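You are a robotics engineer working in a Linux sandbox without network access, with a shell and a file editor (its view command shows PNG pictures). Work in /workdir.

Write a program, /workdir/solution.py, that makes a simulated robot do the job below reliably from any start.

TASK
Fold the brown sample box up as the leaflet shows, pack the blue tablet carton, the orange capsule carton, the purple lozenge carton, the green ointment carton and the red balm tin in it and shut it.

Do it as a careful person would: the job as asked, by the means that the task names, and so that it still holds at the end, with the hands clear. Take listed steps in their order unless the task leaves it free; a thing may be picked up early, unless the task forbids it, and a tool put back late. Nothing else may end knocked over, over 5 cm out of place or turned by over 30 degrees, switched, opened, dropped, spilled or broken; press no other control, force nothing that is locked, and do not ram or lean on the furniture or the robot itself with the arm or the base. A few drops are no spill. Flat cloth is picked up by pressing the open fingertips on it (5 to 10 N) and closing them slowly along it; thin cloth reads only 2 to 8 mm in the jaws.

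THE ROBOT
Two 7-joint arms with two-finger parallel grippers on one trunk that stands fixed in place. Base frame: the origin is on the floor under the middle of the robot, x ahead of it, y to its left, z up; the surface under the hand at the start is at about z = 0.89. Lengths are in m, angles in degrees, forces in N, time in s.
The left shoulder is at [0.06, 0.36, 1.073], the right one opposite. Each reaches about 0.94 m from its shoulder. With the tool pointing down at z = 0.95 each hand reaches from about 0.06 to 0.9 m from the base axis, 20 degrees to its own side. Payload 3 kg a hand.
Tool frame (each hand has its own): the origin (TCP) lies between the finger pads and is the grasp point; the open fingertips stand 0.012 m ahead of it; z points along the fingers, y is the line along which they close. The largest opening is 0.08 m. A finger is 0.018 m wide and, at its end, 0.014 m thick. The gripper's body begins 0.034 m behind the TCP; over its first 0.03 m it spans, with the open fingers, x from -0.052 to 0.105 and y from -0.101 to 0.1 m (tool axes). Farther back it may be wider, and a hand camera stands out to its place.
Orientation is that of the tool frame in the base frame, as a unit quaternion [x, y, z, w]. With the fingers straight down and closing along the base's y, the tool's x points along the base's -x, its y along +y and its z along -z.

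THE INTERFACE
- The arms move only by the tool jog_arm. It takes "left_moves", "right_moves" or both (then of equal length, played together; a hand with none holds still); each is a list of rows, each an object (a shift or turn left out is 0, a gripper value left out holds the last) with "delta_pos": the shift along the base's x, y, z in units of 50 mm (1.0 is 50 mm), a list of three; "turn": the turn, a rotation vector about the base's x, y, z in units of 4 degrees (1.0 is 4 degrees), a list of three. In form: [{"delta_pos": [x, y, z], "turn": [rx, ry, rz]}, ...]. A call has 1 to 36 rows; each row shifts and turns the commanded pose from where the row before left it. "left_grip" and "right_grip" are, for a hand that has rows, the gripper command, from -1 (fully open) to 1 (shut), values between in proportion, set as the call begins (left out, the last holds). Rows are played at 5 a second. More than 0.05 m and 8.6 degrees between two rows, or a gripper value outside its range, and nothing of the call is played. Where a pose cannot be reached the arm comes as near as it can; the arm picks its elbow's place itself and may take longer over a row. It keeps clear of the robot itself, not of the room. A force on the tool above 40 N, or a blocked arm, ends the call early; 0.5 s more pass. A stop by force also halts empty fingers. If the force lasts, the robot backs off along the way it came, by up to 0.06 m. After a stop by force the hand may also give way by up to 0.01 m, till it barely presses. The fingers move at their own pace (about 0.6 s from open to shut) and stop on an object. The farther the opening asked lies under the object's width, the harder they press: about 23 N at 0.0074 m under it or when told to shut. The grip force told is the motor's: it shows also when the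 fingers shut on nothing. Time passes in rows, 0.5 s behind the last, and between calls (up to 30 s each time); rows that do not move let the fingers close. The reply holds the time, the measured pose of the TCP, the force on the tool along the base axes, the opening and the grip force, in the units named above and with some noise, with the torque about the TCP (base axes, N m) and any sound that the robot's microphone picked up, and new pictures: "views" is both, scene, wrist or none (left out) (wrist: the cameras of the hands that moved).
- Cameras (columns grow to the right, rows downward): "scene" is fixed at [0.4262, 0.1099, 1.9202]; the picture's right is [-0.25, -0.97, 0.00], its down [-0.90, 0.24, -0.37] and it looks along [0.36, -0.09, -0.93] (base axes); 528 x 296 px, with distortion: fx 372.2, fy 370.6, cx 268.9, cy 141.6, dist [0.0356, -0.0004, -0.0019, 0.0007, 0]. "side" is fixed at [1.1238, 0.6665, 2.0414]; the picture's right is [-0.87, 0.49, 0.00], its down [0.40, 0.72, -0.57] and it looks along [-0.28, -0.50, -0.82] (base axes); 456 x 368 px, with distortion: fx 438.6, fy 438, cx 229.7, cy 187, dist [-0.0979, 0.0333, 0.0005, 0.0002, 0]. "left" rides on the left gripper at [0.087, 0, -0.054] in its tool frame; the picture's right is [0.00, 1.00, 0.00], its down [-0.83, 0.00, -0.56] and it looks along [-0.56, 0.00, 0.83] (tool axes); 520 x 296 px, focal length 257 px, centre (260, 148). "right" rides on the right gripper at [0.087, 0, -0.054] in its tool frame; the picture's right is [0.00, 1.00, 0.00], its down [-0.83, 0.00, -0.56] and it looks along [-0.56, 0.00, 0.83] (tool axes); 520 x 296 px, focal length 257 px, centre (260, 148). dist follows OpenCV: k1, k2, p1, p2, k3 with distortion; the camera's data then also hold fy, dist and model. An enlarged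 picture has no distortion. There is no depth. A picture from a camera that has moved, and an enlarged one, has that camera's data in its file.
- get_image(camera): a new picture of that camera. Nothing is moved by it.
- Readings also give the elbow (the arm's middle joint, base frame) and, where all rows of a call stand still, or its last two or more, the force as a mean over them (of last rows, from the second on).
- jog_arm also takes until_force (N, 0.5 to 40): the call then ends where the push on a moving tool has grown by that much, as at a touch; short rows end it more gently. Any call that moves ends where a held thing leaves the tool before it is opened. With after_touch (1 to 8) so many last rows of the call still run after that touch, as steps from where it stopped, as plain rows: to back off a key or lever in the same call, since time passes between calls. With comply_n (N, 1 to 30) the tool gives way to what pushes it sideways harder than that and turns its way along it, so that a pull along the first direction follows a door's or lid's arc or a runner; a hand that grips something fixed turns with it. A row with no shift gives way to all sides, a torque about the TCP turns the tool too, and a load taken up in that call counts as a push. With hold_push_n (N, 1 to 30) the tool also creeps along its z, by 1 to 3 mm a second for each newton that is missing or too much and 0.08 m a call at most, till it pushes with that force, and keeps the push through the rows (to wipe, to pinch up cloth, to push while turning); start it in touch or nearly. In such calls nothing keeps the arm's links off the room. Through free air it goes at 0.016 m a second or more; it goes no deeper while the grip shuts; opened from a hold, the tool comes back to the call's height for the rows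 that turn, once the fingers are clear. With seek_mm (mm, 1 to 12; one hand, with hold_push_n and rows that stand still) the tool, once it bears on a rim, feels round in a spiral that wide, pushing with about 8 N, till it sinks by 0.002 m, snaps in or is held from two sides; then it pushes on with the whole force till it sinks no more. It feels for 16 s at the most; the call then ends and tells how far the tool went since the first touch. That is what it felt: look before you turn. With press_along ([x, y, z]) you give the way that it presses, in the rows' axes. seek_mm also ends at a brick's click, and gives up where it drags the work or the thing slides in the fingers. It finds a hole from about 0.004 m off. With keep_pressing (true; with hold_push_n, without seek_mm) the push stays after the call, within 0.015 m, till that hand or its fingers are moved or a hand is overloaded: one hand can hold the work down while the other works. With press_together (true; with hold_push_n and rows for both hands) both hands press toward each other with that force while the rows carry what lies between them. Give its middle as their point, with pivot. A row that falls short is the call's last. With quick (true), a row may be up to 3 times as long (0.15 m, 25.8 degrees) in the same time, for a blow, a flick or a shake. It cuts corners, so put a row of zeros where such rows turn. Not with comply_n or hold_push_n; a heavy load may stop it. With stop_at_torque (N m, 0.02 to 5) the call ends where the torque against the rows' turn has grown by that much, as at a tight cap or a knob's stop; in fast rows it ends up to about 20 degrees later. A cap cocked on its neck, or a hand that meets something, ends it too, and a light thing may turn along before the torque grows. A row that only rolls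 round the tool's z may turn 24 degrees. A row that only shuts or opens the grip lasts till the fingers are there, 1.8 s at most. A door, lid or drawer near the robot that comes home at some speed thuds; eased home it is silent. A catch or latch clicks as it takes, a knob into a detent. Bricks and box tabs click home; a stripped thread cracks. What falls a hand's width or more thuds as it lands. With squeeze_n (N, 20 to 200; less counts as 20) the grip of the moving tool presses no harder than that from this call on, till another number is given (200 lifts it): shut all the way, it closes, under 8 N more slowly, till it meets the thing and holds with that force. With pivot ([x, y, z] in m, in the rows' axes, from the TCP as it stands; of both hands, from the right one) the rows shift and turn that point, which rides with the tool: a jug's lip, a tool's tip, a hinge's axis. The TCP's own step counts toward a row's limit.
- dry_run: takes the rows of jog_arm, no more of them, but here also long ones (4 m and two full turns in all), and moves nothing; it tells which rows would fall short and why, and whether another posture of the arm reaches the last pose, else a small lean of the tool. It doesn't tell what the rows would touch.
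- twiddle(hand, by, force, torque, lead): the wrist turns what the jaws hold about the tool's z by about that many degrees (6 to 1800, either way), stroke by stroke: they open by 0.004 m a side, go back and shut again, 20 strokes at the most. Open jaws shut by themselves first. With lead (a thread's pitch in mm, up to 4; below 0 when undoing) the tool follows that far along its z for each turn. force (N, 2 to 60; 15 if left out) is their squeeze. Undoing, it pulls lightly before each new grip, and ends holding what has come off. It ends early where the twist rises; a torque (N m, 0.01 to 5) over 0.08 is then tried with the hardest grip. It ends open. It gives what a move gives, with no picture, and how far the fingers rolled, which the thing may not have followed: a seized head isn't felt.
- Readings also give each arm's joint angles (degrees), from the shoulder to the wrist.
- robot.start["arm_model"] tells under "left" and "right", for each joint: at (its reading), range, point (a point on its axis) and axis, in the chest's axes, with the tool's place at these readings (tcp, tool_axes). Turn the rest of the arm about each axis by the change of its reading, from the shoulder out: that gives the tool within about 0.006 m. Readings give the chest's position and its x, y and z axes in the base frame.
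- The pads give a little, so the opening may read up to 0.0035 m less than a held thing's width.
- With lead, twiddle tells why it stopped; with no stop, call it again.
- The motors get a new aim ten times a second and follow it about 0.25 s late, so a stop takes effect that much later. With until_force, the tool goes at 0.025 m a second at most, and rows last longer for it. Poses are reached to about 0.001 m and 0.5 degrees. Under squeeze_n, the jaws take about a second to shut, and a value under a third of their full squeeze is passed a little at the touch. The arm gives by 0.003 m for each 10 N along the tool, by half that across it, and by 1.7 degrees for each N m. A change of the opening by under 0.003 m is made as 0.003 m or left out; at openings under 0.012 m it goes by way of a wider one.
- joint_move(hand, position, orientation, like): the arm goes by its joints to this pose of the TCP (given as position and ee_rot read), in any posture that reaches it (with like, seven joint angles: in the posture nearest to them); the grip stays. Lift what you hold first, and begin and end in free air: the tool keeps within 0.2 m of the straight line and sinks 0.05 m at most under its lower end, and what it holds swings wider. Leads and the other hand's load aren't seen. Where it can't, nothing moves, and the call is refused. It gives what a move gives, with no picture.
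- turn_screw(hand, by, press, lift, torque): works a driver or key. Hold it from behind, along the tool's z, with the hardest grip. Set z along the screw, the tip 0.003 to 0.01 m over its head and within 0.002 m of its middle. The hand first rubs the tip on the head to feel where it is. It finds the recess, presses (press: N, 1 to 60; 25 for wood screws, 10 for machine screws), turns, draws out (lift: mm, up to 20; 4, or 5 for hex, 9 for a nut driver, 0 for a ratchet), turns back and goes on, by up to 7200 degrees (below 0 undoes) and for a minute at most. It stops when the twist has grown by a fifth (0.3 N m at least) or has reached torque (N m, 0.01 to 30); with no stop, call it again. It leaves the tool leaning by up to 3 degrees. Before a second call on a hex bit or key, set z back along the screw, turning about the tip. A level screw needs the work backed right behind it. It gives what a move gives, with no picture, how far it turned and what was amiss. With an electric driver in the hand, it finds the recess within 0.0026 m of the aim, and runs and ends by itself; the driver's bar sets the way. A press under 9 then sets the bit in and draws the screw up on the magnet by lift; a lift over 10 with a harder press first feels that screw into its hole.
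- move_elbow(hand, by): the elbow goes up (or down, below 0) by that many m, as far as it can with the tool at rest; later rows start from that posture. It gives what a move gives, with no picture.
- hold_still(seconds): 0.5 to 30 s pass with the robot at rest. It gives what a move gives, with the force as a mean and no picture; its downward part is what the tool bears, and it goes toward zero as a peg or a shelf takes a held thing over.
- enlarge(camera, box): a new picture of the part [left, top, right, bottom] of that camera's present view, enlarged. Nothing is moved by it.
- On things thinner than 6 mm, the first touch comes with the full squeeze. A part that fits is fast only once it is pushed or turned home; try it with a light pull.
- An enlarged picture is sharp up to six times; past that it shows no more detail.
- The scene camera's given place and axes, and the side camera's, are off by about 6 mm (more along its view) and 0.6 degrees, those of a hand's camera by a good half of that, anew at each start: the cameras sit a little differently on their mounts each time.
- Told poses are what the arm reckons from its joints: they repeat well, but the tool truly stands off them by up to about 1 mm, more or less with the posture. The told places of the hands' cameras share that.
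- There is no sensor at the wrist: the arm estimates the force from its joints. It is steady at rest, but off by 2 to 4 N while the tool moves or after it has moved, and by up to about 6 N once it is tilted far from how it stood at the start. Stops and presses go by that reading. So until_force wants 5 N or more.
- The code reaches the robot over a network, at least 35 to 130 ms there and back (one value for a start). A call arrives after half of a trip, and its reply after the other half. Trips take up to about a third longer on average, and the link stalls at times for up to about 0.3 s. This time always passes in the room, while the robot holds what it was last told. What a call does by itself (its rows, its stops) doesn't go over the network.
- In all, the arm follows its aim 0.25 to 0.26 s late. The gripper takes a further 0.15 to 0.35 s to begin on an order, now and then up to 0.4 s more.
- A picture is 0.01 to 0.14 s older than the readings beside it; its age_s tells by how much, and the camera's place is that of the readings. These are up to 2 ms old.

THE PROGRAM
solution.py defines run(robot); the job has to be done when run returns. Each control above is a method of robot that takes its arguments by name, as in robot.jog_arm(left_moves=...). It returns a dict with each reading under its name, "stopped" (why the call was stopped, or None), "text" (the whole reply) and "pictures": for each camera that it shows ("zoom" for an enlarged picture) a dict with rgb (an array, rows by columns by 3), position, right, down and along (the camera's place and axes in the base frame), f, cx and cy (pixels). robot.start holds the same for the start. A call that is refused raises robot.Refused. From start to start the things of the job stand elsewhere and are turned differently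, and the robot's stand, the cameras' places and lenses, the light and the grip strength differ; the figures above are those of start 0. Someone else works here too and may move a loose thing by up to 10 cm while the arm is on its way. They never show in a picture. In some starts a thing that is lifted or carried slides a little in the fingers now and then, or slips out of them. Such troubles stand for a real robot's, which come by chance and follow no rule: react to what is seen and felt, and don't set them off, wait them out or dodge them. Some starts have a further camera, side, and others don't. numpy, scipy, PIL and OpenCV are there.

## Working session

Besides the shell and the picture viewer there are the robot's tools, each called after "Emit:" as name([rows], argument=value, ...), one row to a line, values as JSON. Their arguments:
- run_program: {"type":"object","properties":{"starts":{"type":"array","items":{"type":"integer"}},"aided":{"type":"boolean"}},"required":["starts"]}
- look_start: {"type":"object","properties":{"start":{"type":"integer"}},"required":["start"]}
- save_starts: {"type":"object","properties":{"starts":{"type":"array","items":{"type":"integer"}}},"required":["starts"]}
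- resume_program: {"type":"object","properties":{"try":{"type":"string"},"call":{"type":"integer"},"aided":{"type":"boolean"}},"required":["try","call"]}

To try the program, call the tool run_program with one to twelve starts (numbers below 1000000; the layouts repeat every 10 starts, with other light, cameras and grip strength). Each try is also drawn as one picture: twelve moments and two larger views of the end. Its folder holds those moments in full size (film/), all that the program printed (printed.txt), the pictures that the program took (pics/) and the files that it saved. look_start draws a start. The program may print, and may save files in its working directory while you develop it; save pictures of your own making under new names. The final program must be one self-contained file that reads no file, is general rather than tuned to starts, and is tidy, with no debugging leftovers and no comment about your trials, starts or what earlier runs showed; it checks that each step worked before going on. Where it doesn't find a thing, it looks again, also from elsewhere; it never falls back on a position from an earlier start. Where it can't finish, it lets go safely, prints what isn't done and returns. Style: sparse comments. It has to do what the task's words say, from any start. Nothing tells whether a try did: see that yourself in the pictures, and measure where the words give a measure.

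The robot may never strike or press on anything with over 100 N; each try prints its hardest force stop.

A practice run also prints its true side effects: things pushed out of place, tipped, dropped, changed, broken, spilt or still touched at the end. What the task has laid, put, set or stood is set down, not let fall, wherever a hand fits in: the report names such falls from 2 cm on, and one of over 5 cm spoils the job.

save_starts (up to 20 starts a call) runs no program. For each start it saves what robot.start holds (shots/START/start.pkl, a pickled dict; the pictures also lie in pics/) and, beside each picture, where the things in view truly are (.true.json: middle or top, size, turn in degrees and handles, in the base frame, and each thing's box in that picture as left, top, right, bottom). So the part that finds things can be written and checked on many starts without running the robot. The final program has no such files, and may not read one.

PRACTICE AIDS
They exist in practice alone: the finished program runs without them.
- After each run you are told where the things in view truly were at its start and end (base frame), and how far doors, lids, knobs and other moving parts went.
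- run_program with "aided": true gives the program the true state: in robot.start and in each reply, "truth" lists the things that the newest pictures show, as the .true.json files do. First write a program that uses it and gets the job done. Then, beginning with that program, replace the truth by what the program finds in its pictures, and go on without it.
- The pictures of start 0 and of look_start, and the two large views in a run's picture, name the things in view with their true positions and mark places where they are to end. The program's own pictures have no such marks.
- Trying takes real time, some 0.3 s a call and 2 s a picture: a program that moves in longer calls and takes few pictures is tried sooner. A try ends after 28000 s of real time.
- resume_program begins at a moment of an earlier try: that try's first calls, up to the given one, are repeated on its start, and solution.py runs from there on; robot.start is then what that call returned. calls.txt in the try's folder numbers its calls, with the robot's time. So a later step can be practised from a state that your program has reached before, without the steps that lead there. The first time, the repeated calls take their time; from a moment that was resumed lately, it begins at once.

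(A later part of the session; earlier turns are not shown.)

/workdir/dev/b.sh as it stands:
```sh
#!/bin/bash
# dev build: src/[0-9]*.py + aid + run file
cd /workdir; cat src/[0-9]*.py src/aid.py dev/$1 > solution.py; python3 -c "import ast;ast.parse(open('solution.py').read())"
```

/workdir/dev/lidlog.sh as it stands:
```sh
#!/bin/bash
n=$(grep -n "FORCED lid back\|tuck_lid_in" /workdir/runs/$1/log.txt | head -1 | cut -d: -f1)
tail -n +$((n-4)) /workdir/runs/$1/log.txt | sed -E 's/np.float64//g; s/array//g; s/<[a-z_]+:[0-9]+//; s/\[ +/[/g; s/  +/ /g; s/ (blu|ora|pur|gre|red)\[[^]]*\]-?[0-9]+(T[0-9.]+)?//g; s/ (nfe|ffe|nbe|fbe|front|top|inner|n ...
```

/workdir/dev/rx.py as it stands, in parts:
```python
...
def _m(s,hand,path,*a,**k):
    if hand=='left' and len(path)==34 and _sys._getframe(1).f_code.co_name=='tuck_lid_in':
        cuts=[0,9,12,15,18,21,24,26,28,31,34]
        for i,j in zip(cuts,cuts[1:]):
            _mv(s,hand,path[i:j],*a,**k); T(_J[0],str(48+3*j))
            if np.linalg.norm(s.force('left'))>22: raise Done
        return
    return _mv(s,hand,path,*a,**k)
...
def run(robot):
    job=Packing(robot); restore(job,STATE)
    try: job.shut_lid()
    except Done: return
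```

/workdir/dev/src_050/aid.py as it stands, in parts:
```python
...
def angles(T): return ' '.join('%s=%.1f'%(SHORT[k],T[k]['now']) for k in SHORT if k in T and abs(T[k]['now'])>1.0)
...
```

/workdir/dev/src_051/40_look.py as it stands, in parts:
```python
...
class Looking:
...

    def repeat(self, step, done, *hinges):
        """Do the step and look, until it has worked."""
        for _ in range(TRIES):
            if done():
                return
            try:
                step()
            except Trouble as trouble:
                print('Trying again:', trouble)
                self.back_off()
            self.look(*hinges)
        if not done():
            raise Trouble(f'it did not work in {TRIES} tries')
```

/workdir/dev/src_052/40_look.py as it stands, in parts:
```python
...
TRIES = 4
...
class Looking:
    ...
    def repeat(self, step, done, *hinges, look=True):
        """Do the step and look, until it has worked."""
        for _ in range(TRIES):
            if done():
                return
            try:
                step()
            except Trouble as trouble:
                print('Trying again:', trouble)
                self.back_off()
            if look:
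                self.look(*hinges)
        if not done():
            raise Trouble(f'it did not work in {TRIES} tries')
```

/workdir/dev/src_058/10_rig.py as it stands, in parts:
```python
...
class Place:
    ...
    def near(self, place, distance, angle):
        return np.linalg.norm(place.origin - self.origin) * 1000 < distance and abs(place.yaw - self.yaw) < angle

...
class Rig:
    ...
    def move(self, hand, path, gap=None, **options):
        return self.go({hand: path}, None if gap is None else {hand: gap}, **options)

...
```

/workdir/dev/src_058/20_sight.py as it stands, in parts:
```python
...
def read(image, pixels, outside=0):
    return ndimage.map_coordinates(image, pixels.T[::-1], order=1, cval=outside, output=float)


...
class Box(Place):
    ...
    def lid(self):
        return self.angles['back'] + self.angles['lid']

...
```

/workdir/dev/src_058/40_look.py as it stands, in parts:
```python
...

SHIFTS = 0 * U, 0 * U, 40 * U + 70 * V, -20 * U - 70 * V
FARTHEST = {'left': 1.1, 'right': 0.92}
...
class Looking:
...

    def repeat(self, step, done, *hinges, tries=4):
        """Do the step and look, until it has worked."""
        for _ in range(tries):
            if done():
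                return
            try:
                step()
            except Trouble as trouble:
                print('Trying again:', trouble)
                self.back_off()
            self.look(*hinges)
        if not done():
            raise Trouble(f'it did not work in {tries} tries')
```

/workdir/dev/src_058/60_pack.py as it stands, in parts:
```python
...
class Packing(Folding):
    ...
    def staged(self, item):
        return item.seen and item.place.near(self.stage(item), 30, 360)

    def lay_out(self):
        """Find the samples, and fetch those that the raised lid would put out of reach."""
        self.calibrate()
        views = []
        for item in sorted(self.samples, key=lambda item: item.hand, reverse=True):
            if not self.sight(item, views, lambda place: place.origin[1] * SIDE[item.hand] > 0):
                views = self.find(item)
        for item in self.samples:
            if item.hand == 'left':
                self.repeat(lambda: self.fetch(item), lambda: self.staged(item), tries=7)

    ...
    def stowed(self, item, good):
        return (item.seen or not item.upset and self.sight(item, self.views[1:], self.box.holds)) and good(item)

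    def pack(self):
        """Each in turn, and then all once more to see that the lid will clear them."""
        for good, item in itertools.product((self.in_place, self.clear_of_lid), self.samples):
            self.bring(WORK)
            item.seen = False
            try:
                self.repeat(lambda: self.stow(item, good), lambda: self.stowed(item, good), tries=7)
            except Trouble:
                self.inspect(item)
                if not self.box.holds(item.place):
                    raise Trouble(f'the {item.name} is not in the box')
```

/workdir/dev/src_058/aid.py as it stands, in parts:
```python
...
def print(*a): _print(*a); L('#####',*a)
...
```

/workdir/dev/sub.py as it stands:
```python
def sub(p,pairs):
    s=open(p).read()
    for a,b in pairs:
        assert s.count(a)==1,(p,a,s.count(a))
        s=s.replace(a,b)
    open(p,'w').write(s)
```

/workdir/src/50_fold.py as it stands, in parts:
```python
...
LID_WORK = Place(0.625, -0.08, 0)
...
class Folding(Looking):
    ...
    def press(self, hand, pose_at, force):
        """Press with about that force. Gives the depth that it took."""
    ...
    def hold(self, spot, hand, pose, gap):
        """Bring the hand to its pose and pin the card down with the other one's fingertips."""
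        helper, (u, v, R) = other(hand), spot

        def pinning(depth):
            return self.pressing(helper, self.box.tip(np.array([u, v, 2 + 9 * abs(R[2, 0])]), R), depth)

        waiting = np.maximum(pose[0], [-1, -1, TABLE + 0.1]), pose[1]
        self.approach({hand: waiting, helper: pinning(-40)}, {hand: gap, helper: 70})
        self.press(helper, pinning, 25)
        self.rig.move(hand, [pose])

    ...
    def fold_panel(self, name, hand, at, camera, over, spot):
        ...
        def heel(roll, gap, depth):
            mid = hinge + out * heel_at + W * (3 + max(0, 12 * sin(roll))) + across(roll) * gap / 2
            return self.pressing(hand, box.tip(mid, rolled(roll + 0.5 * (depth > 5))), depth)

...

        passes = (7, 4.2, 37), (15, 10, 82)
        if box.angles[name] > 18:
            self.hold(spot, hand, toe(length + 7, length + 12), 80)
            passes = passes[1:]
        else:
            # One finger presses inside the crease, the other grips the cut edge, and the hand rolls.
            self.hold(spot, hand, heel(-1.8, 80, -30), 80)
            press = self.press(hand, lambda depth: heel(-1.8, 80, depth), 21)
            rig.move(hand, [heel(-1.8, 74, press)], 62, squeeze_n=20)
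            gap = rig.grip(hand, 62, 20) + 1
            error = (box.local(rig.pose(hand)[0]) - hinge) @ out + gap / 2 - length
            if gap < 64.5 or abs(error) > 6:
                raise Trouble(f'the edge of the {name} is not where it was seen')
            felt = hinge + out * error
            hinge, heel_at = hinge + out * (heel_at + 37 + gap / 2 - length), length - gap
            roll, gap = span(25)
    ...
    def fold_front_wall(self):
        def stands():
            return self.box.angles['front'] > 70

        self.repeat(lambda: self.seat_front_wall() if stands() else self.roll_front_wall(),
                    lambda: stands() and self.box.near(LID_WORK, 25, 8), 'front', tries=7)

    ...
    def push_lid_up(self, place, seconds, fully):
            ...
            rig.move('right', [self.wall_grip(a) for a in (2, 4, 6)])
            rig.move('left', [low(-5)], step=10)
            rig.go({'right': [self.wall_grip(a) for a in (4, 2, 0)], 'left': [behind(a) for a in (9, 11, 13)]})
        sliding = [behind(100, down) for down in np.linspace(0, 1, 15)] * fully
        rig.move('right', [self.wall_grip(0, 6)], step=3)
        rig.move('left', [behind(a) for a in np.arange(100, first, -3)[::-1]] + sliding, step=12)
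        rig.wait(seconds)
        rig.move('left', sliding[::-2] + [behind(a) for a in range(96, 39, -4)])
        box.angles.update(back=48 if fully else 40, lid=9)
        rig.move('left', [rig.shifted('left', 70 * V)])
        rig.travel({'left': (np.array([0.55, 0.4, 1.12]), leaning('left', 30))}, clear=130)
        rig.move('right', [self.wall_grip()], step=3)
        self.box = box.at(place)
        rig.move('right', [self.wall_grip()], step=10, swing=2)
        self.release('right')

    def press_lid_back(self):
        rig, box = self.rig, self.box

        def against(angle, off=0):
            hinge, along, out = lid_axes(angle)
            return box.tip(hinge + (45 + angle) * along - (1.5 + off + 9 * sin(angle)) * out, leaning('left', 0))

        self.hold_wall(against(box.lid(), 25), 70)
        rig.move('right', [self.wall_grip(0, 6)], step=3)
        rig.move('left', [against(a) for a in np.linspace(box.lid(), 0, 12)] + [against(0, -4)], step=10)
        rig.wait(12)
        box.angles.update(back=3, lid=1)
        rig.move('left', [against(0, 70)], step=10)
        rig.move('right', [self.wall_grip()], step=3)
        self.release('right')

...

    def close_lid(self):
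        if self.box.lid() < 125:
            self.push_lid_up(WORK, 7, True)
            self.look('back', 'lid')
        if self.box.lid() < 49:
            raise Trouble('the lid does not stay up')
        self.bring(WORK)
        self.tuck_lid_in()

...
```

```bash
cd /workdir; python3 - <<'E'
import sys; sys.path.insert(0,'dev')
from sub import sub
sub('src/50_fold.py',[
("""        if self.box.lid() < 125:
            self.push_lid_up""","""        if self.box.lid() < 125:
            self.box.angles['flap'] = 52
            self.push_lid_up"""),
("box.angles.update(back=48 if fully else 40, lid=9)","box.angles.update(back=49 if fully else 40, lid=max(box.angles['lid'], 9))"),
("""        rig.move('left', [against(a) for a in np.linspace(box.lid(), 0, 12)] + [against(0, -4)], step=10)
""","""        rig.move('left', [against(a) for a in np.linspace(box.lid(), 4, 12)], step=10)
        rig.move('left', [against(0, -2)], step=2)
"""),
("self.press(helper, pinning, 25)","self.press(helper, pinning, 21)"),
("lambda depth: heel(-1.8, 80, depth), 21)","lambda depth: heel(-1.8, 80, depth), 18)"),
("""lambda: stands() and self.box.near(LID_WORK, 25, 8), 'front', tries=7)""","""lambda: stands() and self.box.near(LID_WORK, 25, 8), 'front')"""),
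])
sub('src/40_look.py',[
("def repeat(self, step, done, *hinges, tries=4):","def repeat(self, step, done, *hinges):"),
("for _ in range(tries):","for _ in range(TRIES):"),
("in {tries} tries","in {TRIES} tries"),
("SHIFTS = 0 * U","TRIES = 7\nSHIFTS = 0 * U"),
])
sub('src/60_pack.py',[
("lambda: self.staged(item), tries=7)","lambda: self.staged(item))"),
("lambda: self.stowed(item, good), tries=7)","lambda: self.stowed(item, good))"),
])
E
dev/lg.sh 058_start83 7 115 x 175 | grep -v "overhang\|settle\|back_off\|park\|inspect.*PIC" | head -110
```

```text
7 t=14 find:825 | R [51.6 -313. 223.7] F[1 1 -1] o79.9 g0
8 find:825 PIC right 
 SIGHT blue True (([0.615, -0.296]), -106, 4) None [0.33, 0.83, 0.8, 0.99, 0.19, 0.82, 0.21, 0.99, 0.26, 0.8, 0.8, 0.99]
 SIGHT orange True (([0.687, -0.316]), -106, 4) None [0.01, 0.1, -0.03, 0.08, 0.37, 0.79, 0.48, 0.96, 0.23, 0.62, 0.73, 0.87]
 SIGHT red True (([0.758, -0.337]), -90, 4) None [1.0, 1.0, 0.79]
 SIGHT purple False False False []
9 t=18 find:825 | L [53.4 259.4 223.2] F[1 -1 0] o79.9 g0
10 find:825 PIC left 
 SIGHT purple True (([0.928, 0.254]), 21, 4) None [0.42, 0.73, 0.67, 0.72, 0.26, 0.64, 0.6, 0.45]
 SIGHT green True (([0.959, 0.174]), 21, 4) None [0.23, 0.86, 0.3, 0.82]
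11 t=25 hover:1332 | L [145.5 309.5 81. ] F[1 1 1] o54.1 g0
12 hover:1333 PIC left 
 SIGHT purple True (([0.921, 0.261]), 22, 4) None [0.69, 0.98, 0.69, 0.98, 0.54, 0.83, 0.54, 0.83]
13 t=27 step_over:1352 | L [137.9 312.9 82.9] F[2 1 1] o54.1 g0
14 t=28 take:1358 | L [150.1 323.8 40.6] F[1 1 0] o54.1 g0
15 t=30 take:1359 | L [154.6 328. 25.4] F[1 0 1] o54.1 g0
##### Trying again: the purple lozenge carton is not between the fingers
21 look:774 PIC left 
22 look:774 PIC right 
LOOK [0.6455 -0.0071] -19.2 true at None 
23 t=54 inspect:837 | L [31.1 299. 160.7] F[0 1 0] o79.9 g0
24 t=56 inspect:837 | L [39.2 296.6 139.8] F[1 1 2] o79.9 g0
26 t=60 inspect:837 | L [38.7 297.7 140.7] F[0 0 0] o79.9 g0
28 t=65 inspect:837 | L [38.9 298.2 139.5] F[0 1 3] o79.9 g0
 POSED purple 0.15 [149.1 360.4 11.4] x [-0.79 -0.61 0. ] z [-0.04 0.06 1. ] TRUE None
 LAID purple [0.905 0.284] 19 level 2.4 pitch -0 [66. 38. 18.] upset False
30 t=75 hover:1332 | L [135.7 348.9 81.6] F[2 2 0] o54.1 g0
31 hover:1333 PIC left 
 SIGHT purple True (([0.903, 0.285]), 19, (2.396563704457691)) None [0.71, 1.0, 0.75, 1.03, 0.12, 1.0, 0.73, 0.95, 0.59, 0.84, 0.87, 1.1]
32 t=78 step_over:1352 | L [132.3 349.5 81.3] F[2 2 0] o54.1 g0
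33 t=79 take:1358 | L [141.9 355.4 37.3] F[1 1 -1] o54.1 g0
34 t=80 take:1359 | L [147.6 359.1 13. ] F[0 1 1] o54.1 g0
35 t=82 take:1360 | L [147.4 359.3 13.1] F[0 1 2] o37.3 g25
36 t=83 take:1364 | L [144.4 357.7 37.1] F[0 1 1] o37.3 g24
37 t=87 carry:1384 | L [-33.5 567. 36.3] F[2 -1 -1] o37.3 g25
38 t=88 set_down:1393 | L [-32.9 566.7 23.5] F[2 1 1] o37.3 g24
39 t=91 set_down:1394 | L [-33.4 566.7 9. ] F[3 2 1] o37.3 g25
40 t=92 set_down:1396 | L [-33.4 566.7 9. ] F[3 2 1] o43.2 g0
41 t=94 set_down:1398 | L [-33.1 566.4 54. ] F[1 1 -1] o43.2 g0
42 t=96 hover:1332 | L [-34.2 567.2 77.7] F[1 2 0] o54.5 g0
43 hover:1333 PIC left 
 SIGHT purple True (([0.802, 0.539]), 0, 0) None [0.11, 0.88, 0.62, 0.91, 0.03, 0.85, 0.01, 0.91]
46 look:774 PIC left 
47 look:774 PIC right 
LOOK [0.6454 -0.0072] -19.2 true at None 
48 t=116 hover:1332 | L [144.5 241.9 119.8] F[1 2 1] o42.9 g0
49 t=119 hover:1332 | L [179.1 225.7 72.6] F[2 1 1] o42.9 g0
50 hover:1333 PIC left 
 SIGHT green True (([0.967, 0.179]), 21, 4) None [0.7, 0.9, 0.7, 0.9, 0.32, 0.51, 0.37, 0.59, 0.44, 0.65, 0.44, 0.65]
51 t=121 step_over:1352 | L [184.1 231.5 72.3] F[1 1 0] o42.9 g0
52 t=122 take:1358 | L [207.3 250.9 39.5] F[1 1 0] o42.9 g0
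53 t=124 take:1359 | L [219.4 261.1 20.4] F[2 1 0] o42.9 g0
54 t=125 take:1360 | L [219.3 261.3 19.9] F[2 1 0] o26.1 g23
55 t=126 take:1364 | L [211.9 255. 44.3] F[1 0 0] o26.1 g23
56 t=132 carry:1384 | L [-133.6 426.9 40.4] F[3 1 0] o26.1 g23
57 t=133 set_down:1393 | L [-133.9 427.5 26.9] F[1 1 0] o26.1 g23
58 t=135 set_down:1394 | L [-133.8 428. 15.9] F[2 2 2] o26.1 g22
59 t=137 set_down:1396 | L [-133.9 428. 15.9] F[2 2 1] o32.0 g0
60 t=138 set_down:1398 | L [-133.3 427.3 61. ] F[2 2 0] o32.0 g0
61 t=140 hover:1332 | L [-126.1 429.4 98.7] F[1 1 0] o43.2 g0
 ! left hand out of reach, approached as far as the arm can: row 3 (row 3: joint 5, 6 at its end (1 is at the shoulder); short by 0.004 m and 4.0 degrees)
##### Trying again: the arm does not reach that far
 ! left hand out of reach, approached as far as the arm can: row 3 (row 3: joint 5, 6 at its end (1 is at the shoulder); short by 0.011 m and 1.0 degrees)
 ! left hand out of reach, approached as far as the arm can: row 3 (row 3: joint 5, 6 at its end (1 is at the shoulder); short by 0.011 m and 1.0 degrees)
 ! left hand out of reach, approached as far as the arm can: row 3 (row 3: joint 5, 6 at its end (1 is at the shoulder); short by 0.011 m and 1.0 degrees)
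 ! left hand out of reach, approached as far as the arm can: row 1 (row 1: joint 5, 6 at its end (1 is at the shoulder); short by 0.007 m and 0.0 degrees)
 ! left hand out of reach, approached as far as the arm can: row 2 (row 2: joint 5, 6 at its end (1 is at the shoulder); short by 0.005 m and 7.0 degrees)
73 look:774 PIC left 
74 look:774 PIC right 
LOOK [0.6454 -0.007 ] -19.2 true at None 
75 t=168 inspect:837 | L [-87.5 411.3 162.5] F[1 1 2] o79.9 g0
76 t=170 inspect:837 | L [-105.9 435.3 141.6] F[0 1 2] o79.9 g0
78 t=174 inspect:837 | L [-104.7 436.8 139.8] F[1 1 2] o79.9 g0
80 t=179 inspect:837 | L [-104.8 437.4 139.6] F[1 0 2] o79.9 g0
 POSED green 0.36 [-114.2 434.9 11. ] x [-0.94 -0.33 -0.02] z [-0.02 0.01 1. ] TRUE None
 LAID green [0.68 0.441] 0 level 1.0 pitch 0 [95. 27. 20.] upset False
82 t=190 hover:1332 | L [-113.6 433.6 81.7] F[0 0 1] o42.9 g0
83 hover:1333 PIC left 
 SIGHT green True (([0.682, 0.441]), 0, (0.9691838702107898)) None [0.58, 0.89, 0.69, 0.9, 0.59, 0.85, 0.74, 0.94]
86 look:774 PIC left 
87 look:774 PIC right 
LOOK [0.6455 -0.0072] -19.1 true at None 
88 t=209 approach:805 | L [26. 107.4 47.7] F[0 0 -1] o70.0 g0 | R [-106.7 13.4 87.6] F[1 -1 0] o79.9 g0
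89 <genexpr>:800 PIC right 
90 <genexpr>:800 PIC left 
91 t=211 press:902 | L [24.5 108.1 10.8] F[0 0 0] o70.0 g0
92 t=212 press:904 | L [24.8 108.2 6.6] F[-1 1 19] o70.0 g0
93 t=213 press:906 | L [24.7 108.2 6.5] F[-1 1 26] o70.0 g0
94 t=214 hold:919 | R [-108.4 11.6 31.3] F[0 1 0] o79.9 g0
95 t=215 press:902 | R [-108.4 12.1 8.4] F[1 0 0] o79.9 g0
96 t=217 press:904 | R [-107.7 11.1 1.8] F[-1 -3 16] o79.9 g0
97 t=218 press:906 | R [-107.7 11.1 1.8] F[-3 -5 23] o79.9 g0
98 t=219 fold_panel:988 | R [-108.2 11.5 1.9] F[-9 -6 22] o70.0 g16
99 t=220 fold_panel:989 | R [-108.3 11.9 1.8] F[-10 -9 23] o70.0 g15
100 t=222 fold_panel:996 | R [-107.7 12. 10.7] F[-14 -6 20] o66.3 g12
101 t=224 fold_panel:997 | R [-102. 11.6 17. ] F[0 1 -1] o62.0 g0
102 t=224 fold_panel:998 | R [-107. 11.8 17.4] F[1 1 -1] o79.9 g0
103 t=226 fold_panel:1003 | R [-110.4 11.6 4. ] F[1 1 1] o79.9 g0
104 t=228 fold_panel:1004 | R [-96.5 12.5 26.1] F[-6 -1 -3] o79.9 g0
105 t=229 fold_panel:1003 | R [-110.3 11.8 4.8] F[1 -1 0] o79.9 g0
106 t=233 fold_panel:1004 | R [-65.3 12.7 40.6] F[-4 1 1] o79.9 g0
107 t=236 fold_panel:1005 | R [-30.9 12.8 28.1] F[-4 0 8] o79.9 g1
108 t=247 fold_panel:1006 | L [25.1 108.3 6.5] F[1 1 25] o70.0 g0 | R [-29.9 12.9 27.2] F[-4 0 7] o79.9 g0
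109 t=250 fold_panel:1007 | R [-80.9 11.4 74.6] F[3 0 -2] o79.9 g0
110 t=251 let_go:922 | L [23.6 108.3 7. ] F[2 2 4] o70.0 g0
111 t=252 let_go:923 | L [22.5 133.7 84.3] F[-1 2 0] o70.0 g0
113 look:774 PIC left 
114 look:774 PIC right 
LOOK [0.6448 -0.0069] -19.1 true at None ns=85
115 t=268 approach:805 | R [-97. -9.3 69. ] F[1 2 0] o38.0 g0
```

```bash
cd /workdir; for s in 85 87 88; do echo == $s; n=$(grep -n "not between" runs/058_start$s/log.txt | head -1 | cut -d: -f1); sed -n "$((n-9)),$((n+24))p" runs/058_start$s/log.txt | sed -E 's/<[a-z_]+:[0-9]+//; s/np.float64//g; s/array//g; s/\[ +/[/g; s/  +/ /g' | grep -v "overhang\|settle\|back_off\|park\|inspect\|PIC\|LOOK" | cut -c1-150; done
```

```text
== 85
29 t=65 hover:1332 | L [202.1 201.7 119.1] F[0 -2 1] o42.9 g0
30 t=67 hover:1332 | L [244. 179.8 84.4] F[0 0 1] o42.9 g0
 SIGHT green True (([0.93 , 0.214]), 8, 4) None [0.78, 1.04, 0.78, 1.04, 0.51, 0.8, 0.51, 0.8]
32 t=69 step_over:1352 | L [244.3 182.1 81.9] F[0 0 1] o42.9 g0
33 t=70 take:1358 | L [259.5 180.5 42.4] F[2 -1 -1] o42.9 g0
34 t=72 take:1359 | L [266.4 180. 25.5] F[1 0 1] o42.9 g0
##### Trying again: the green ointment carton is not between the fingers
 POSED green 0.13 [315. 203. 11.4] x [-0.99 0.1 -0.01] z [-0.01 0.01 1. ] TRUE None
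 LAID green [0.94 0.24] 6 level 1.4 pitch 0 [95. 27. 20.] upset False
49 t=119 hover:1332 | L [261.9 208. 78.5] F[1 -1 -1] o42.9 g0
 SIGHT green True (([0.937, 0.243]), 6, (1.3899943812123965)) None [0.79, 1.08, 0.79, 1.08, 0.4, 0.69, 0.4, 0.69, 0.54, 0.85, 0.54, 0.85]
51 t=121 step_over:1352 | L [257.7 211.7 78.8] F[2 -1 0] o42.9 g0
52 t=122 take:1358 | L [272.3 209.5 36.6] F[1 -1 0] o42.9 g0
53 t=124 take:1359 | L [281.4 208.1 13.9] F[0 -1 0] o42.9 g0
== 87
 SIGHT blue True (([0.557, 0.07 ]), -90, 3) None [0.49, 0.76, 0.66, 0.77, 0.44, 0.68, 0.76, 0.92]
 SIGHT orange False False False [-0.04, 0.08, -0.05, 0.03, 0.11, -0.03, 0.11, 0.1, 0.09, 0.31, 0.0, 0.03, 0.15, 0.15, 0.2, 0.15]
465 t=997 hover:1332 | R [101.3 -372. 84.7] F[0 3 1] o58.0 g0
 SIGHT orange True (([0.718, -0.332]), -79, 4) None [0.13, 0.88, 0.67, 0.95, 0.11, -0.14, -0.09, -0.15, -0.06, 0.86, 0.67, 0.95, 0.46, 0.71, 0.73, 1.0
467 t=999 step_over:1352 | R [101.2 -371.6 84.3] F[-1 2 1] o58.0 g0
468 t=1000 take:1358 | R [100.9 -372.1 38.6] F[0 1 0] o58.0 g0
469 t=1002 take:1359 | R [100.7 -372.1 23.4] F[0 1 2] o58.0 g0
##### Trying again: the orange capsule carton is not between the fingers
 POSED orange 0.44 [43.1 -381.7 12.7] x [0.26 -0.97 -0.03] z [0.13 0.01 0.99] TRUE None
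 LAID orange [0.662 -0.341] -75 level 3.2 pitch -0 [72. 42. 19.] upset False
483 t=1043 hover:1332 | R [43.3 -382.2 82.8] F[-1 1 0] o58.0 g0
 SIGHT orange True (([0.663, -0.34 ]), -74, (3.207528829582344)) None [0.01, 0.86, 0.65, 0.95, 0.0, 0.16, -0.04, -0.0, -0.04, 0.89, 0.65, 0.95, -0.09,
485 t=1046 step_over:1352 | R [44.8 -380.6 83. ] F[0 1 0] o58.0 g0
486 t=1048 take:1358 | R [44.9 -381.1 37.7] F[-2 2 -1] o58.0 g0
487 t=1049 take:1359 | R [45. -381. 12.9] F[0 2 0] o58.0 g0
488 t=1051 take:1360 | R [44.9 -381. 13.2] F[0 1 0] o40.7 g22
== 88
 SIGHT blue True (([0.554, 0.067]), -89, 3) None [0.52, 0.89, 0.66, 0.85, 0.49, 0.77, 0.8, 1.06]
 SIGHT orange False False False [0.19, 0.06, 0.24, 0.23]
389 t=897 hover:1332 | R [80.3 -354.8 84.6] F[-2 -1 2] o58.0 g0
 SIGHT orange True (([0.7 , -0.314]), -94, 4) None [-0.2, -0.2, -0.2, -0.2, -0.02, 0.89, 0.7, 0.95, 0.18, 0.19, 0.23, 0.19, -0.07, 0.19, 0.74, 0.34]
391 t=899 step_over:1352 | R [80.4 -353.4 83.6] F[-1 -1 1] o58.0 g0
392 t=901 take:1358 | R [80.8 -353. 39.2] F[-1 -1 2] o58.0 g0
393 t=902 take:1359 | R [81. -353.1 23.4] F[-1 -1 1] o58.0 g0
##### Trying again: the orange capsule carton is not between the fingers
 POSED orange 0.44 [18.8 -352.2 12.3] x [-0.16 -0.99 -0.01] z [0.07 -0.02 1. ] TRUE None
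 LAID orange [0.638 -0.313] -99 level 2.8 pitch -0 [72. 42. 19.] upset False
407 t=944 hover:1332 | R [19.7 -352.4 82.5] F[-2 0 0] o58.0 g0
 SIGHT orange True (([0.638, -0.312]), -98, (2.817912842386221)) None [-0.01, 0.74, -0.12, 0.95, 0.07, 0.88, 0.66, 0.95, -0.01, 0.74, 0.09, 0.76, 0.05
409 t=946 step_over:1352 | R [18.8 -352.1 82.2] F[-1 0 0] o58.0 g0
410 t=948 take:1358 | R [19. -352.2 36.6] F[-2 0 1] o58.0 g0
411 t=950 take:1359 | R [19.5 -352.3 11.6] F[-1 0 2] o58.0 g0
412 t=951 take:1360 | R [19.5 -352.3 11.8] F[-1 0 2] o40.6 g23
```

```bash
cd /workdir; python3 - <<'E'
s=open('/workdir/dev/x2.py').read()
s=s.replace("cuts=[0,9,12,15,18,21,24,26,28,31,34]","cuts=[0,15,24,28,34]").replace("except Done: return","except (Done,Trouble) as e: print('END',e)")
open('/workdir/dev/x2.py','w').write(s)
E
cat dev/st83.py dev/x2.py > dev/rx.py; dev/b.sh rx.py
```

```text
(no output)
```

Emit:
resume_program(try="058_start83", call=538, aided=true)

```text
start 83: the program ran to its end; ended at 1545 s after 153 calls; force stops 4, the hardest at 44 N; side effects: none; picture: runs/062_start83/film.png
truly, at the start (base frame, m): brown sample box middle [0.645, -0.008, 0.891], turned -19.0 degrees; blue tablet carton middle [0.614, -0.298, 0.903], turned -106.0 degrees; brown sample box inside top [0.646, -0.006, 0.893], turned -19.0 degrees; orange capsule carton middle [0.686, -0.318, 0.903], turned -106.0 degrees; purple lozenge carton middle [0.925, 0.254, 0.903], turned -158.0 degrees; green ointment carton middle [0.957, 0.175, 0.904], turned -158.0 degrees; red balm tin middle [0.758, -0.338, 0.903], turned -106.0 degrees; brown sample box left lid wing middle [0.603, 0.211, 0.891], turned to 0.0 degrees (shut 90.0, open 0.0); brown sample box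 left back ear middle [0.563, 0.123, 0.891], turned to 0.0 degrees (shut 90.0, open 0.0); steel sample tray middle [0.686, -0.318, 0.896], turned -106.0 degrees; brown sample box left side middle [0.531, 0.031, 0.891], turned to 0.0 degrees (shut 90.0, open 0.0); brown sample box lid middle [0.706, 0.172, 0.891], turned to -0.0 degrees (shut 90.0, open 0.0); brown sample box back wall middle [0.677, 0.085, 0.891], turned to -0.0 degrees (shut 90.0, open 0.0); brown sample box inner wall middle [0.597, -0.151, 0.891], turned to -0.0 degrees (shut 90.0, open 0.0); brown sample box lid flap middle [0.735, 0.256, 0.891], turned to 0.0 degrees (shut 90.0, open 0.0); brown sample box wall top middle [0.605, -0.126, 0.891], turned to -0.0 degrees (shut 90.0, open 0.0)
truly, at the end (base frame, m): brown sample box middle [0.626, 0.041, 0.891], turned -1.0 degrees; blue tablet carton middle [0.563, 0.073, 0.902], turned -91.0 degrees; brown sample box inside top [0.626, 0.042, 0.893], turned -1.0 degrees; orange capsule carton middle [0.608, 0.073, 0.902], turned -91.0 degrees; purple lozenge carton middle [0.671, 0.089, 0.902], turned 177.0 degrees; green ointment carton middle [0.596, 0.008, 0.903], turned 179.0 degrees; red balm tin middle [0.671, 0.03, 0.902], turned -106.0 degrees; brown sample box wall top middle [0.625, -0.03, 0.939], turned to 84.1 degrees (shut 90.0, open 0.0); brown sample box front wall middle [0.625, -0.034, 0.915], turned to 89.4 degrees (shut 90.0, open 0.0); brown sample box inner wall middle [0.625, -0.027, 0.916], turned to 95.0 degrees (shut 90.0, open 0.0); brown sample box lid flap middle [0.627, 0.096, 1.074], turned to 42.5 degrees (shut 90.0, open 0.0); brown sample box lid middle [0.628, 0.128, 0.996], turned to 51.4 degrees (shut 90.0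, open 0.0); steel sample tray middle [0.686, -0.318, 0.896], turned -106.0 degrees; brown sample box left lid wing middle [0.536, 0.112, 0.995], turned to 92.0 degrees (shut 90.0, open 0.0); brown sample box right lid wing middle [0.719, 0.108, 0.995], turned to 90.9 degrees (shut 90.0, open 0.0); brown sample box left side middle [0.529, 0.043, 0.915], turned to 89.3 degrees (shut 90.0, open 0.0)
truly, parts that move: brown sample box left lid wing turns from 90 (shut) to 0 (open) degrees: 0 at the start, 0 to 92.2 on the way, 92 at the end; brown sample box left back ear turns from 90 (shut) to 0 (open) degrees: 0 at the start, 0 to 90.1 on the way, 87.2 at the end; brown sample box left side turns from 90 (shut) to 0 (open) degrees: 0 at the start, 0 to 89.6 on the way, 89.3 at the end; brown sample box lid turns from 90 (shut) to 0 (open) degrees: -0 at the start, -0 to 85.7 on the way, 51.4 at the end; brown sample box back wall turns from 90 (shut) to 0 (open) degrees: -0 at the start, -0 to 90.6 on the way, 51.9 at the end; brown sample box inner wall turns from 90 (shut) to 0 (open) degrees: -0 at the start, -0 to 96 on the way, 95 at the end; brown sample box lid flap turns from 90 (shut) to 0 (open) degrees: 0 at the start, 0 to 52.6 on the way, 42.5 at the end; brown sample box wall top turns from 90 (shut) to 0 (open) degrees: -0 at the start, -0 to 86.1 on the way, 84.1 at the end
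Trying again: FORCED abort of the lid
Trying again: FORCED lid with flap outside
Trying again: stopped in row 20 (left hand): the force on the tool passed its limit at 42 N (the readings are from after the stop); the commanded pose is now the measured one
Trying again: the box is not where it was
Trying again: stopped in row 20 (left hand): the force on the tool passed its limit at 40 N (the readings are from after the stop); the commanded pose is now the measured one
Trying again: stopped in row 20 (left hand): the force on the tool passed its limit at 41 N (the readings are from after the stop); the commanded pose is now the measured one
Trying again: stopped in row 20 (left hand): the force on the tool passed its limit at 44 N (the readings are from after the stop); the commanded pose is now the measured one
END it did not work in 7 tries
```

```bash
cd /workdir; sed -E 's/np.float64//g; s/ (nfe|ffe|nbe|fbe|front|top|inner|ns|fs)=-?[0-9.]+//g' runs/062_start83/log.txt | grep "  T \|####\|LOOK\|!\|look.*PIC right" | cut -c1-130
```

```text
557 t=0 look:775<close_lid:1299 PIC right lid=10 flap=52 nw=92 fw=91 BOX [0. 0.] 0 blu[-64  32  12]-90 ora[-18  32  12]-90 pur[45 
LOOK [0.6189 0.0411] -0.3 true at (array([ 1.1, -1.1]), (0.3)) back=42 lid=14 flap=49 nw=94 fw=89
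   T 93 box [ 1.1 -1.1  1. ] tilt 0 back=80.4 lid=15.7 piv [81. 48.] R [ 4.  0. 20.] L [-0.  3.  1.]
   T 120 box [ 1.1 -1.1  2. ] tilt 0 back=90.5 lid=28.8 piv [73. 49.] R [ 4.  0. 19.] L [ 1.  4. -1.]
   T 132 box [ 1.1 -1.1  1. ] tilt 0 back=90.5 lid=40.0 flap=52.5 piv [73. 48.] R [ 4.  0. 19.] L [1. 4. 2.]
   T 150 box [ 1.1 -1.1  1. ] tilt 0 back=90.5 lid=58.4 flap=52.5 piv [73. 48.] R [ 3. -0. 18.] L [2. 3. 1.]
##### Trying again: FORCED abort of the lid
576 t=0 look:775<shut_lid:1306 PIC right lid=32 flap=52 nw=92 fw=91 BOX [ 1.1 -1.1] 0 blu[-63  31  12]-90 ora[-17  31  12]-90 pur[
LOOK [0.6192 0.0419] -0.2 true at (array([ 0.8, -1.9]), (0.2)) back=48 lid=34 flap=47 nw=95 fw=90
594 t=0 look:775<close_lid:1299 PIC right lid=32 flap=52 nw=92 fw=91 BOX [ 1. -1.] 0 blu[-63  31  12]-90 ora[-17  32  12]-91 pur[4
LOOK [0.6198 0.0415] -0.3 true at (array([ 1.2, -2.4]), (0.3)) back=48 lid=34 flap=50 nw=96 fw=90
   T 93 box [ 1.2 -1.4  1. ] tilt 0 back=64.3 lid=39.2 piv [93. 44.] R [ 3.  0. 19.] L [ 2.  2. -1.]
   T 120 box [ 1.2 -1.4  1. ] tilt 0 back=78.7 lid=45.7 piv [82. 48.] R [ 3.  0. 19.] L [ 2.  2. -1.]
   T 132 box [ 1.2 -1.4  1. ] tilt 0 back=86.2 lid=46.3 flap=52.3 piv [76. 48.] R [ 3.  0. 19.] L [ 3.  3. -1.]
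   T 150 box [ 1.2 -1.4  1. ] tilt 0 back=90.5 lid=58.0 flap=52.3 piv [72. 48.] R [ 2.  0. 19.] L [2. 2. 0.]
##### Trying again: FORCED lid with flap outside
620 t=0 look:775<shut_lid:1306 PIC right lid=52 flap=43 fw=91 BOX [ 1.3 -6.4] 0 blu[-63  25  12]-90 ora[-17  26  12]-90 pur[46 43 
LOOK [0.6204 0.0367] -0.4 true at (array([ 0.7, -1.7]), (0.4)) back=50 lid=55 flap=88 nw=94 fw=91
   ! stopped in row 20 (left hand): the force on the tool passed its limit at 42 N (the readings are from after the stop); the com
##### Trying again: stopped in row 20 (left hand): the force on the tool passed its limit at 42 N (the readings are from after the
634 t=0 look:775<shut_lid:1306 PIC right lid=51 flap=43 nw=92 fw=91 BOX [1.6 0.3] 0 blu[-63  31  12]-90 ora[-17  32  12]-90 pur[46
LOOK [0.6215 0.0377] -0.3 true at (array([ 0.5, -0.7]), (0.3)) back=50 lid=54 flap=52 nw=94 fw=90
##### Trying again: the box is not where it was
643 t=0 look:775<shut_lid:1306 PIC right lid=51 flap=43 nw=92 fw=91 BOX [ 0.5 -0.7] 0 blu[-64  30  12]-90 ora[-18  31  12]-90 pur[
LOOK [0.6212 0.0381] -0.3 true at (array([ 0.8, -1.1]), (0.3)) back=50 lid=55 flap=52 nw=95 fw=90
   ! stopped in row 20 (left hand): the force on the tool passed its limit at 40 N (the readings are from after the stop); the com
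##### Trying again: stopped in row 20 (left hand): the force on the tool passed its limit at 40 N (the readings are from after the
657 t=0 look:775<shut_lid:1306 PIC right lid=51 flap=43 nw=92 fw=91 BOX [ 2.8 -0.1] -1 blu[-61  33  12]-91 ora[-15  32  12]-91 pur
LOOK [0.623  0.0397] -0.8 true at (array([ 1. , -1.7]), (-0.2)) back=51 lid=54 flap=52 nw=96 fw=92
   ! stopped in row 20 (left hand): the force on the tool passed its limit at 41 N (the readings are from after the stop); the com
##### Trying again: stopped in row 20 (left hand): the force on the tool passed its limit at 41 N (the readings are from after the
670 t=0 look:775<shut_lid:1306 PIC right lid=51 flap=42 nw=92 fw=91 BOX [ 2.  -0.7] -0 blu[-62  31  12]-91 ora[-16  32  12]-91 pur
LOOK [0.6233 0.0407] -1.1 true at (array([ 1.7, -1.7]), (0.1)) back=51 lid=54 flap=52 nw=96 fw=90
   ! stopped in row 20 (left hand): the force on the tool passed its limit at 44 N (the readings are from after the stop); the com
##### Trying again: stopped in row 20 (left hand): the force on the tool passed its limit at 44 N (the readings are from after the
683 t=0 look:775<shut_lid:1306 PIC right lid=51 flap=42 nw=92 fw=91 BOX [2.7 0.3] 0 blu[-61  31  12]-91 ora[-16  32  12]-91 pur[47
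LOOK [0.6249 0.0421] -1.5 true at (array([ 1.2, -1. ]), (0.5)) back=50 lid=54 flap=52 nw=95 fw=89
##### END it did not work in 7 tries
```

```bash
cd /workdir; python3 - <<'E'
import sys; sys.path.insert(0,'dev')
from sub import sub
sub('src/50_fold.py',[
("""        if self.box.lid() < 125:
            self.box.angles['flap'] = 52
            self.push_lid_up""","""        self.box.angles['flap'] = 52
        if self.box.lid() < 70:
            self.push_lid_up"""),
])
E
cat dev/st83.py dev/x2.py > dev/rx.py; dev/b.sh rx.py
```

```text
(no output)
```

Emit:
resume_program(try="058_start83", call=538, aided=true)

```text
start 83: the program ran to its end; ended at 1442 s after 115 calls; force stops 0; side effects: none; picture: runs/063_start83/film.png
truly, at the start (base frame, m): brown sample box middle [0.645, -0.008, 0.891], turned -19.0 degrees; blue tablet carton middle [0.614, -0.298, 0.903], turned -106.0 degrees; brown sample box inside top [0.646, -0.006, 0.893], turned -19.0 degrees; orange capsule carton middle [0.686, -0.318, 0.903], turned -106.0 degrees; purple lozenge carton middle [0.925, 0.254, 0.903], turned -158.0 degrees; green ointment carton middle [0.957, 0.175, 0.904], turned -158.0 degrees; red balm tin middle [0.758, -0.338, 0.903], turned -106.0 degrees; brown sample box left lid wing middle [0.603, 0.211, 0.891], turned to 0.0 degrees (shut 90.0, open 0.0); brown sample box left back ear middle [0.563, 0.123, 0.891], turned to 0.0 degrees (shut 90.0, open 0.0); steel sample tray middle [0.686, -0.318, 0.896], turned -106.0 degrees; brown sample box left side middle [0.531, 0.031, 0.891], turned to 0.0 degrees (shut 90.0, open 0.0); brown sample box lid middle [0.706, 0.172, 0.891], turned to -0.0 degrees (shut 90.0, open 0.0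); brown sample box back wall middle [0.677, 0.085, 0.891], turned to -0.0 degrees (shut 90.0, open 0.0); brown sample box inner wall middle [0.597, -0.151, 0.891], turned to -0.0 degrees (shut 90.0, open 0.0); brown sample box lid flap middle [0.735, 0.256, 0.891], turned to 0.0 degrees (shut 90.0, open 0.0); brown sample box wall top middle [0.605, -0.126, 0.891], turned to -0.0 degrees (shut 90.0, open 0.0)
truly, at the end (base frame, m): brown sample box middle [0.621, 0.036, 0.891], turned 0.0 degrees; blue tablet carton middle [0.557, 0.068, 0.902], turned -90.0 degrees; brown sample box inside top [0.621, 0.037, 0.893], turned 0.0 degrees; orange capsule carton middle [0.602, 0.068, 0.902], turned -90.0 degrees; green ointment carton middle [0.592, 0.002, 0.903], turned 180.0 degrees; brown sample box wall top middle [0.62, -0.035, 0.939], turned to 87.0 degrees (shut 90.0, open 0.0); brown sample box front wall middle [0.62, -0.039, 0.915], turned to 89.4 degrees (shut 90.0, open 0.0); brown sample box inner wall middle [0.62, -0.031, 0.916], turned to 92.1 degrees (shut 90.0, open 0.0); brown sample box lid flap middle [0.62, -0.027, 0.918], turned to 86.5 degrees (shut 90.0, open 0.0); brown sample box lid middle [0.621, 0.043, 0.938], turned to 93.1 degrees (shut 90.0, open 0.0); steel sample tray middle [0.686, -0.318, 0.896], turned -106.0 degrees; brown sample box left lid wing middle [0.529, 0.04, 0.92], turned to 90.9 degrees (shut 90.0, open 0.0); brown sample box left side middle [0.524, 0.036, 0.915], turned to 89.3 degrees (shut 90.0, open 0.0); brown sample box right side middle [0.717, 0.035, 0.915], turned to 89.3 degrees (shut 90.0, open 0.0); brown sample box back wall middle [0.621, 0.111, 0.915], turned to 87.3 degrees (shut 90.0, open 0.0);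 brown sample box left back ear middle [0.55, 0.107, 0.915], turned to 89.4 degrees (shut 90.0, open 0.0)
truly, parts that move: brown sample box left lid wing turns from 90 (shut) to 0 (open) degrees: 0 at the start, 0 to 92.2 on the way, 90.9 at the end; brown sample box left back ear turns from 90 (shut) to 0 (open) degrees: 0 at the start, 0 to 90.1 on the way, 89.4 at the end; brown sample box left side turns from 90 (shut) to 0 (open) degrees: 0 at the start, 0 to 89.6 on the way, 89.3 at the end; brown sample box lid turns from 90 (shut) to 0 (open) degrees: -0 at the start, -0 to 93.1 on the way, 93.1 at the end; brown sample box back wall turns from 90 (shut) to 0 (open) degrees: -0 at the start, -0 to 90.6 on the way, 87.3 at the end; brown sample box inner wall turns from 90 (shut) to 0 (open) degrees: -0 at the start, -0 to 94.4 on the way, 92.1 at the end; brown sample box lid flap turns from 90 (shut) to 0 (open) degrees: 0 at the start, 0 to 119.3 on the way, 86.5 at the end; brown sample box wall top turns from 90 (shut) to 0 (open) degrees: -0 at the start, -0 to 87 on the way, 87 at the end
Trying again: FORCED abort of the lid
Trying again: FORCED lid with flap outside
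```

```bash
cd /workdir; sed -E 's/np.float64//g; s/ (nfe|ffe|nbe|fbe|front|top|inner|ns|fs)=-?[0-9.]+//g' runs/063_start83/log.txt | grep "  T \|####\|LOOK\|!\|look.*PIC right\|overhang" | cut -c1-130; dev/lidlog.sh 063_start83 1 400 | tail -32
```

```text
   overhang n=125 beyond=0.00 on=1.00
   overhang n=212 beyond=0.00 on=1.00
557 t=0 look:775<close_lid:1299 PIC right lid=10 flap=52 nw=92 fw=91 BOX [0. 0.] 0 blu[-64  32  12]-90 ora[-18  32  12]-90 pur[45 
LOOK [0.619  0.0418] -0.4 true at (array([ 1. , -1.8]), (0.4)) back=43 lid=12 flap=53 nw=94 fw=91
   overhang n=196 beyond=0.00 on=1.00
   overhang n=95 beyond=0.00 on=1.00
   T 93 box [ 1.  -1.8  1. ] tilt 0 back=80.1 lid=15.5 piv [81. 48.] R [ 2.  0. 18.] L [-1.  3.  0.]
   T 120 box [ 1.  -1.8  1. ] tilt 0 back=90.5 lid=28.0 piv [72. 48.] R [ 2.  0. 19.] L [3. 4. 0.]
   T 132 box [ 1.  -1.8  1. ] tilt 0 back=90.5 lid=39.6 flap=52.5 piv [72. 48.] R [ 2.  0. 19.] L [1. 4. 2.]
   T 150 box [ 1.  -1.8  1. ] tilt 0 back=90.5 lid=58.3 flap=52.5 piv [72. 48.] R [ 2.  0. 18.] L [3. 4. 1.]
##### Trying again: FORCED abort of the lid
576 t=0 look:775<shut_lid:1306 PIC right lid=32 flap=52 nw=92 fw=91 BOX [ 1.  -1.8] 0 blu[-63  30  12]-90 ora[-17  30  12]-90 pur[
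LOOK [0.619  0.0422] -0.2 true at (array([ 1. , -2.2]), (0.2)) back=48 lid=34 flap=53 nw=95 fw=90
   overhang n=193 beyond=0.00 on=1.00
   overhang n=100 beyond=0.00 on=1.00
   T 93 box [ 1.  -2.2  1. ] tilt 0 back=64.4 lid=39.2 piv [93. 44.] R [ 2.  1. 18.] L [ 1.  2. -1.]
   T 120 box [ 1.  -2.2  1. ] tilt 0 back=79.2 lid=44.7 piv [81. 48.] R [ 2.  1. 18.] L [0. 2. 0.]
   T 132 box [ 1.  -2.2  1. ] tilt 0 back=87.4 lid=44.4 flap=52.5 piv [75. 48.] R [ 2.  1. 18.] L [ 2.  4. -0.]
   T 150 box [ 1.  -2.2  1. ] tilt 0 back=90.5 lid=57.6 flap=52.5 piv [72. 48.] R [ 2.  1. 18.] L [2. 3. 0.]
##### Trying again: FORCED lid with flap outside
602 t=0 look:775<shut_lid:1306 PIC right lid=52 flap=43 fw=91 BOX [ 1.  -4.2] 0 blu[-62  28  12]-90 ora[-17  28  12]-90 pur[46 44 
LOOK [0.6193 0.039 ] -0.3 true at (array([ 0.7, -1. ]), (0.3)) back=50 lid=55 flap=88 nw=94 fw=89
   overhang n=191 beyond=0.00 on=1.00
   overhang n=181 beyond=0.14 on=0.86
   T 93 box [ 0.7 -1.   1. ] tilt 0 back=53.3 lid=55.2 piv [101.  39.] R [ 2.  1. 20.] L [ 2.  2. -2.]
   T 120 box [ 0.7 -1.   1. ] tilt 0 back=70.5 lid=56.0 piv [89. 46.] R [ 2.  1. 20.] L [2. 5. 3.]
   T 132 box [ 0.7 -1.   1. ] tilt 0 back=86.2 lid=51.7 flap=43.1 piv [76. 48.] R [ 2.  1. 20.] L [2. 4. 1.]
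   T 150 box [ 0.7 -1.   1. ] tilt 0 back=88.0 lid=62.5 flap=43.1 piv [75. 48.] R [ 2.  1. 21.] L [ 2.  2. -0.]
641 t=0 look:775<shut_lid:1306 PIC right lid=93 flap=86 nw=91 fw=90 BOX [ 1.7 -3. ] 0 blu[-62  29  12]-90 ora[-17  29  12]-90 pur[
LOOK [0.6208 0.0367] -0.4 true at (array([ 0.2, -0.7]), (0.4)) back=88 lid=90 flap=66 nw=94 fw=89
 T 132 box [0.7 -1. 1. ] tilt 0 back=86.2 lid=51.7 flap=43.1.3 piv [76. 48.] R [2. 1. 20.] L [2. 4. 1.]
613 t=1391 _m:1634 | L [0.7 47.1 60.1] F[2 2 0] o71.9 g1
 T 150 box [0.7 -1. 1. ] tilt 0 back=88.0 lid=62.5 flap=43.1.4 piv [75. 48.] R [2. 1. 21.] L [2. 2. -0.]
614 t=1397 _w:1642 | L [0.7 47. 60.1] F[2 2 -1] o71.9 g1 | R [0.9 -67.1 57.9] F[2 1 21] o50.2 g0
615 t=1399 _m:1637 | R [0.2 -66.2 63.7] F[2 1 -1] o50.2 g0
616 t=1401 _m:1637 | R [0.1 -104.9 96.1] F[1 1 -1] o50.2 g0
617 t=1402 _m:1637 | L [1.2 45.2 55.2] F[3 2 0] o71.6 g0
618 t=1404 _m:1637 | R [0.5 -87.1 86.1] F[2 -1 1] o50.2 g0
619 t=1405 _m:1637 | R [0.7 -83. 83.3] F[1 -2 -1] o50.2 g0
620 t=1406 _m:1637 | R [0. -78.3 77.2] F[2 -2 0] o49.8 g0
621 t=1408 _m:1637 | R [0.2 -73.8 72. ] F[2 -2 0] o50.2 g0
622 t=1409 _m:1637 | R [0.4 -68.4 68.6] F[3 -3 2] o50.2 g0
623 t=1410 _m:1637 | R [0.7 -65.1 66. ] F[2 -7 2] o50.2 g0
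624 t=1411 _m:1637 | R [-0.1 -59.1 63.5] F[3 -4 0] o50.2 g0
625 t=1412 _m:1637 | R [0.1 -56.6 63.6] F[2 -4 -1] o50.2 g0
626 t=1413 tuck_lid_in:1282 | L [1.3 44.9 53. ] F[1 6 3] o72.3 g1 | R [-0.1 -58.5 56.9] F[3 -2 0] o50.2 g0
627 t=1414 _m:1637 | L [1.3 44.2 51.3] F[0 5 5] o71.9 g1
628 t=1415 _m:1637 | L [1.4 44.1 49.9] F[0 6 5] o71.9 g1
629 t=1416 _m:1637 | L [1.6 44. 50.3] F[-2 8 12] o71.6 g0
630 t=1418 _m:1637 | R [-0.2 -62.4 56.8] F[2 0 0] o50.2 g1
631 t=1419 _m:1637 | R [-0.1 -65.2 57.2] F[3 5 1] o50.2 g0
632 t=1420 _m:1637 | R [-0.1 -72.8 57.9] F[1 3 2] o49.8 g0
633 t=1422 _m:1637 | R [0.5 -134.4 70.3] F[2 3 -1] o50.2 g0
634 t=1423 _m:1637 | L [1.3 41.7 39.3] F[2 1 3] o71.6 g0
635 t=1434 _w:1642 | L [1. 41.7 39. ] F[2 1 3] o71.6 g0 | R [0.6 -134.2 70.1] F[2 3 -1] o50.2 g0
636 t=1435 _m:1637 | L [1.1 40.3 39. ] F[1 1 1] o79.9 g0
637 t=1436 _m:1637 | L [1.1 40.6 50.7] F[2 0 -2] o79.9 g0
638 t=1437 _m:1637 | L [1.5 58.6 132.6] F[2 -1 -2] o79.9 g0
639 t=1442 park:213 | L [1. 311.8 222.6] F[1 2 -2] o79.9 g0 | R [0.6 -187.8 221.7] F[2 1 0] o79.9 g0
640 t=0 look:775 PIC left lid=93 flap=86 nw=91 fw=90 BOX [1.7 -3. ] 0
641 t=0 look:775 PIC right lid=93 flap=86 nw=91 fw=90 BOX [1.7 -3. ] 0
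LOOK [0.6208 0.0367] -0.4 true at (([0.2, -0.7]), (0.4)) back=88 lid=90 flap=66 nw=94 fw=89
```

```bash
cd /workdir; python3 - <<'E'
import sys; sys.path.insert(0,'dev')
from sub import sub
sub('src/50_fold.py',[
("""    def close_lid(self):
""","""    def close_lid(self):
        \"\"\"A lid that lies low would be met at its edge and buckle, so it is pushed up first.\"\"\"
"""),
])
E
cat src/[0-9]*.py > /tmp/final.py; python3 -m pyflakes /tmp/final.py 2>&1 | head; awk 'length>130{print FILENAME": "FNR": "length}' src/[0-9]*.py; python3 dev/m2.py 2>&1 | tail -3; cp -r src dev/src_064; dev/b.sh r0.py
```

```text
python3.13: No module named pyflakes
src/20_sight.py: 248: 131
src/30_samples.py: 125: 133
look 1142 {'front': 90, 'top': 90, 'inner': 90, 'back': 88, 'lid': 92, 'flap': 88, 'near side': 84, 'near wing': 90, 'near front ear': 85, 'near back ear': 85, 'far side': 84, 'far wing': 90, 'far front ear': 85, 'far back ear': 85}
The box is folded, packed and shut.
1142.4000000000005
```

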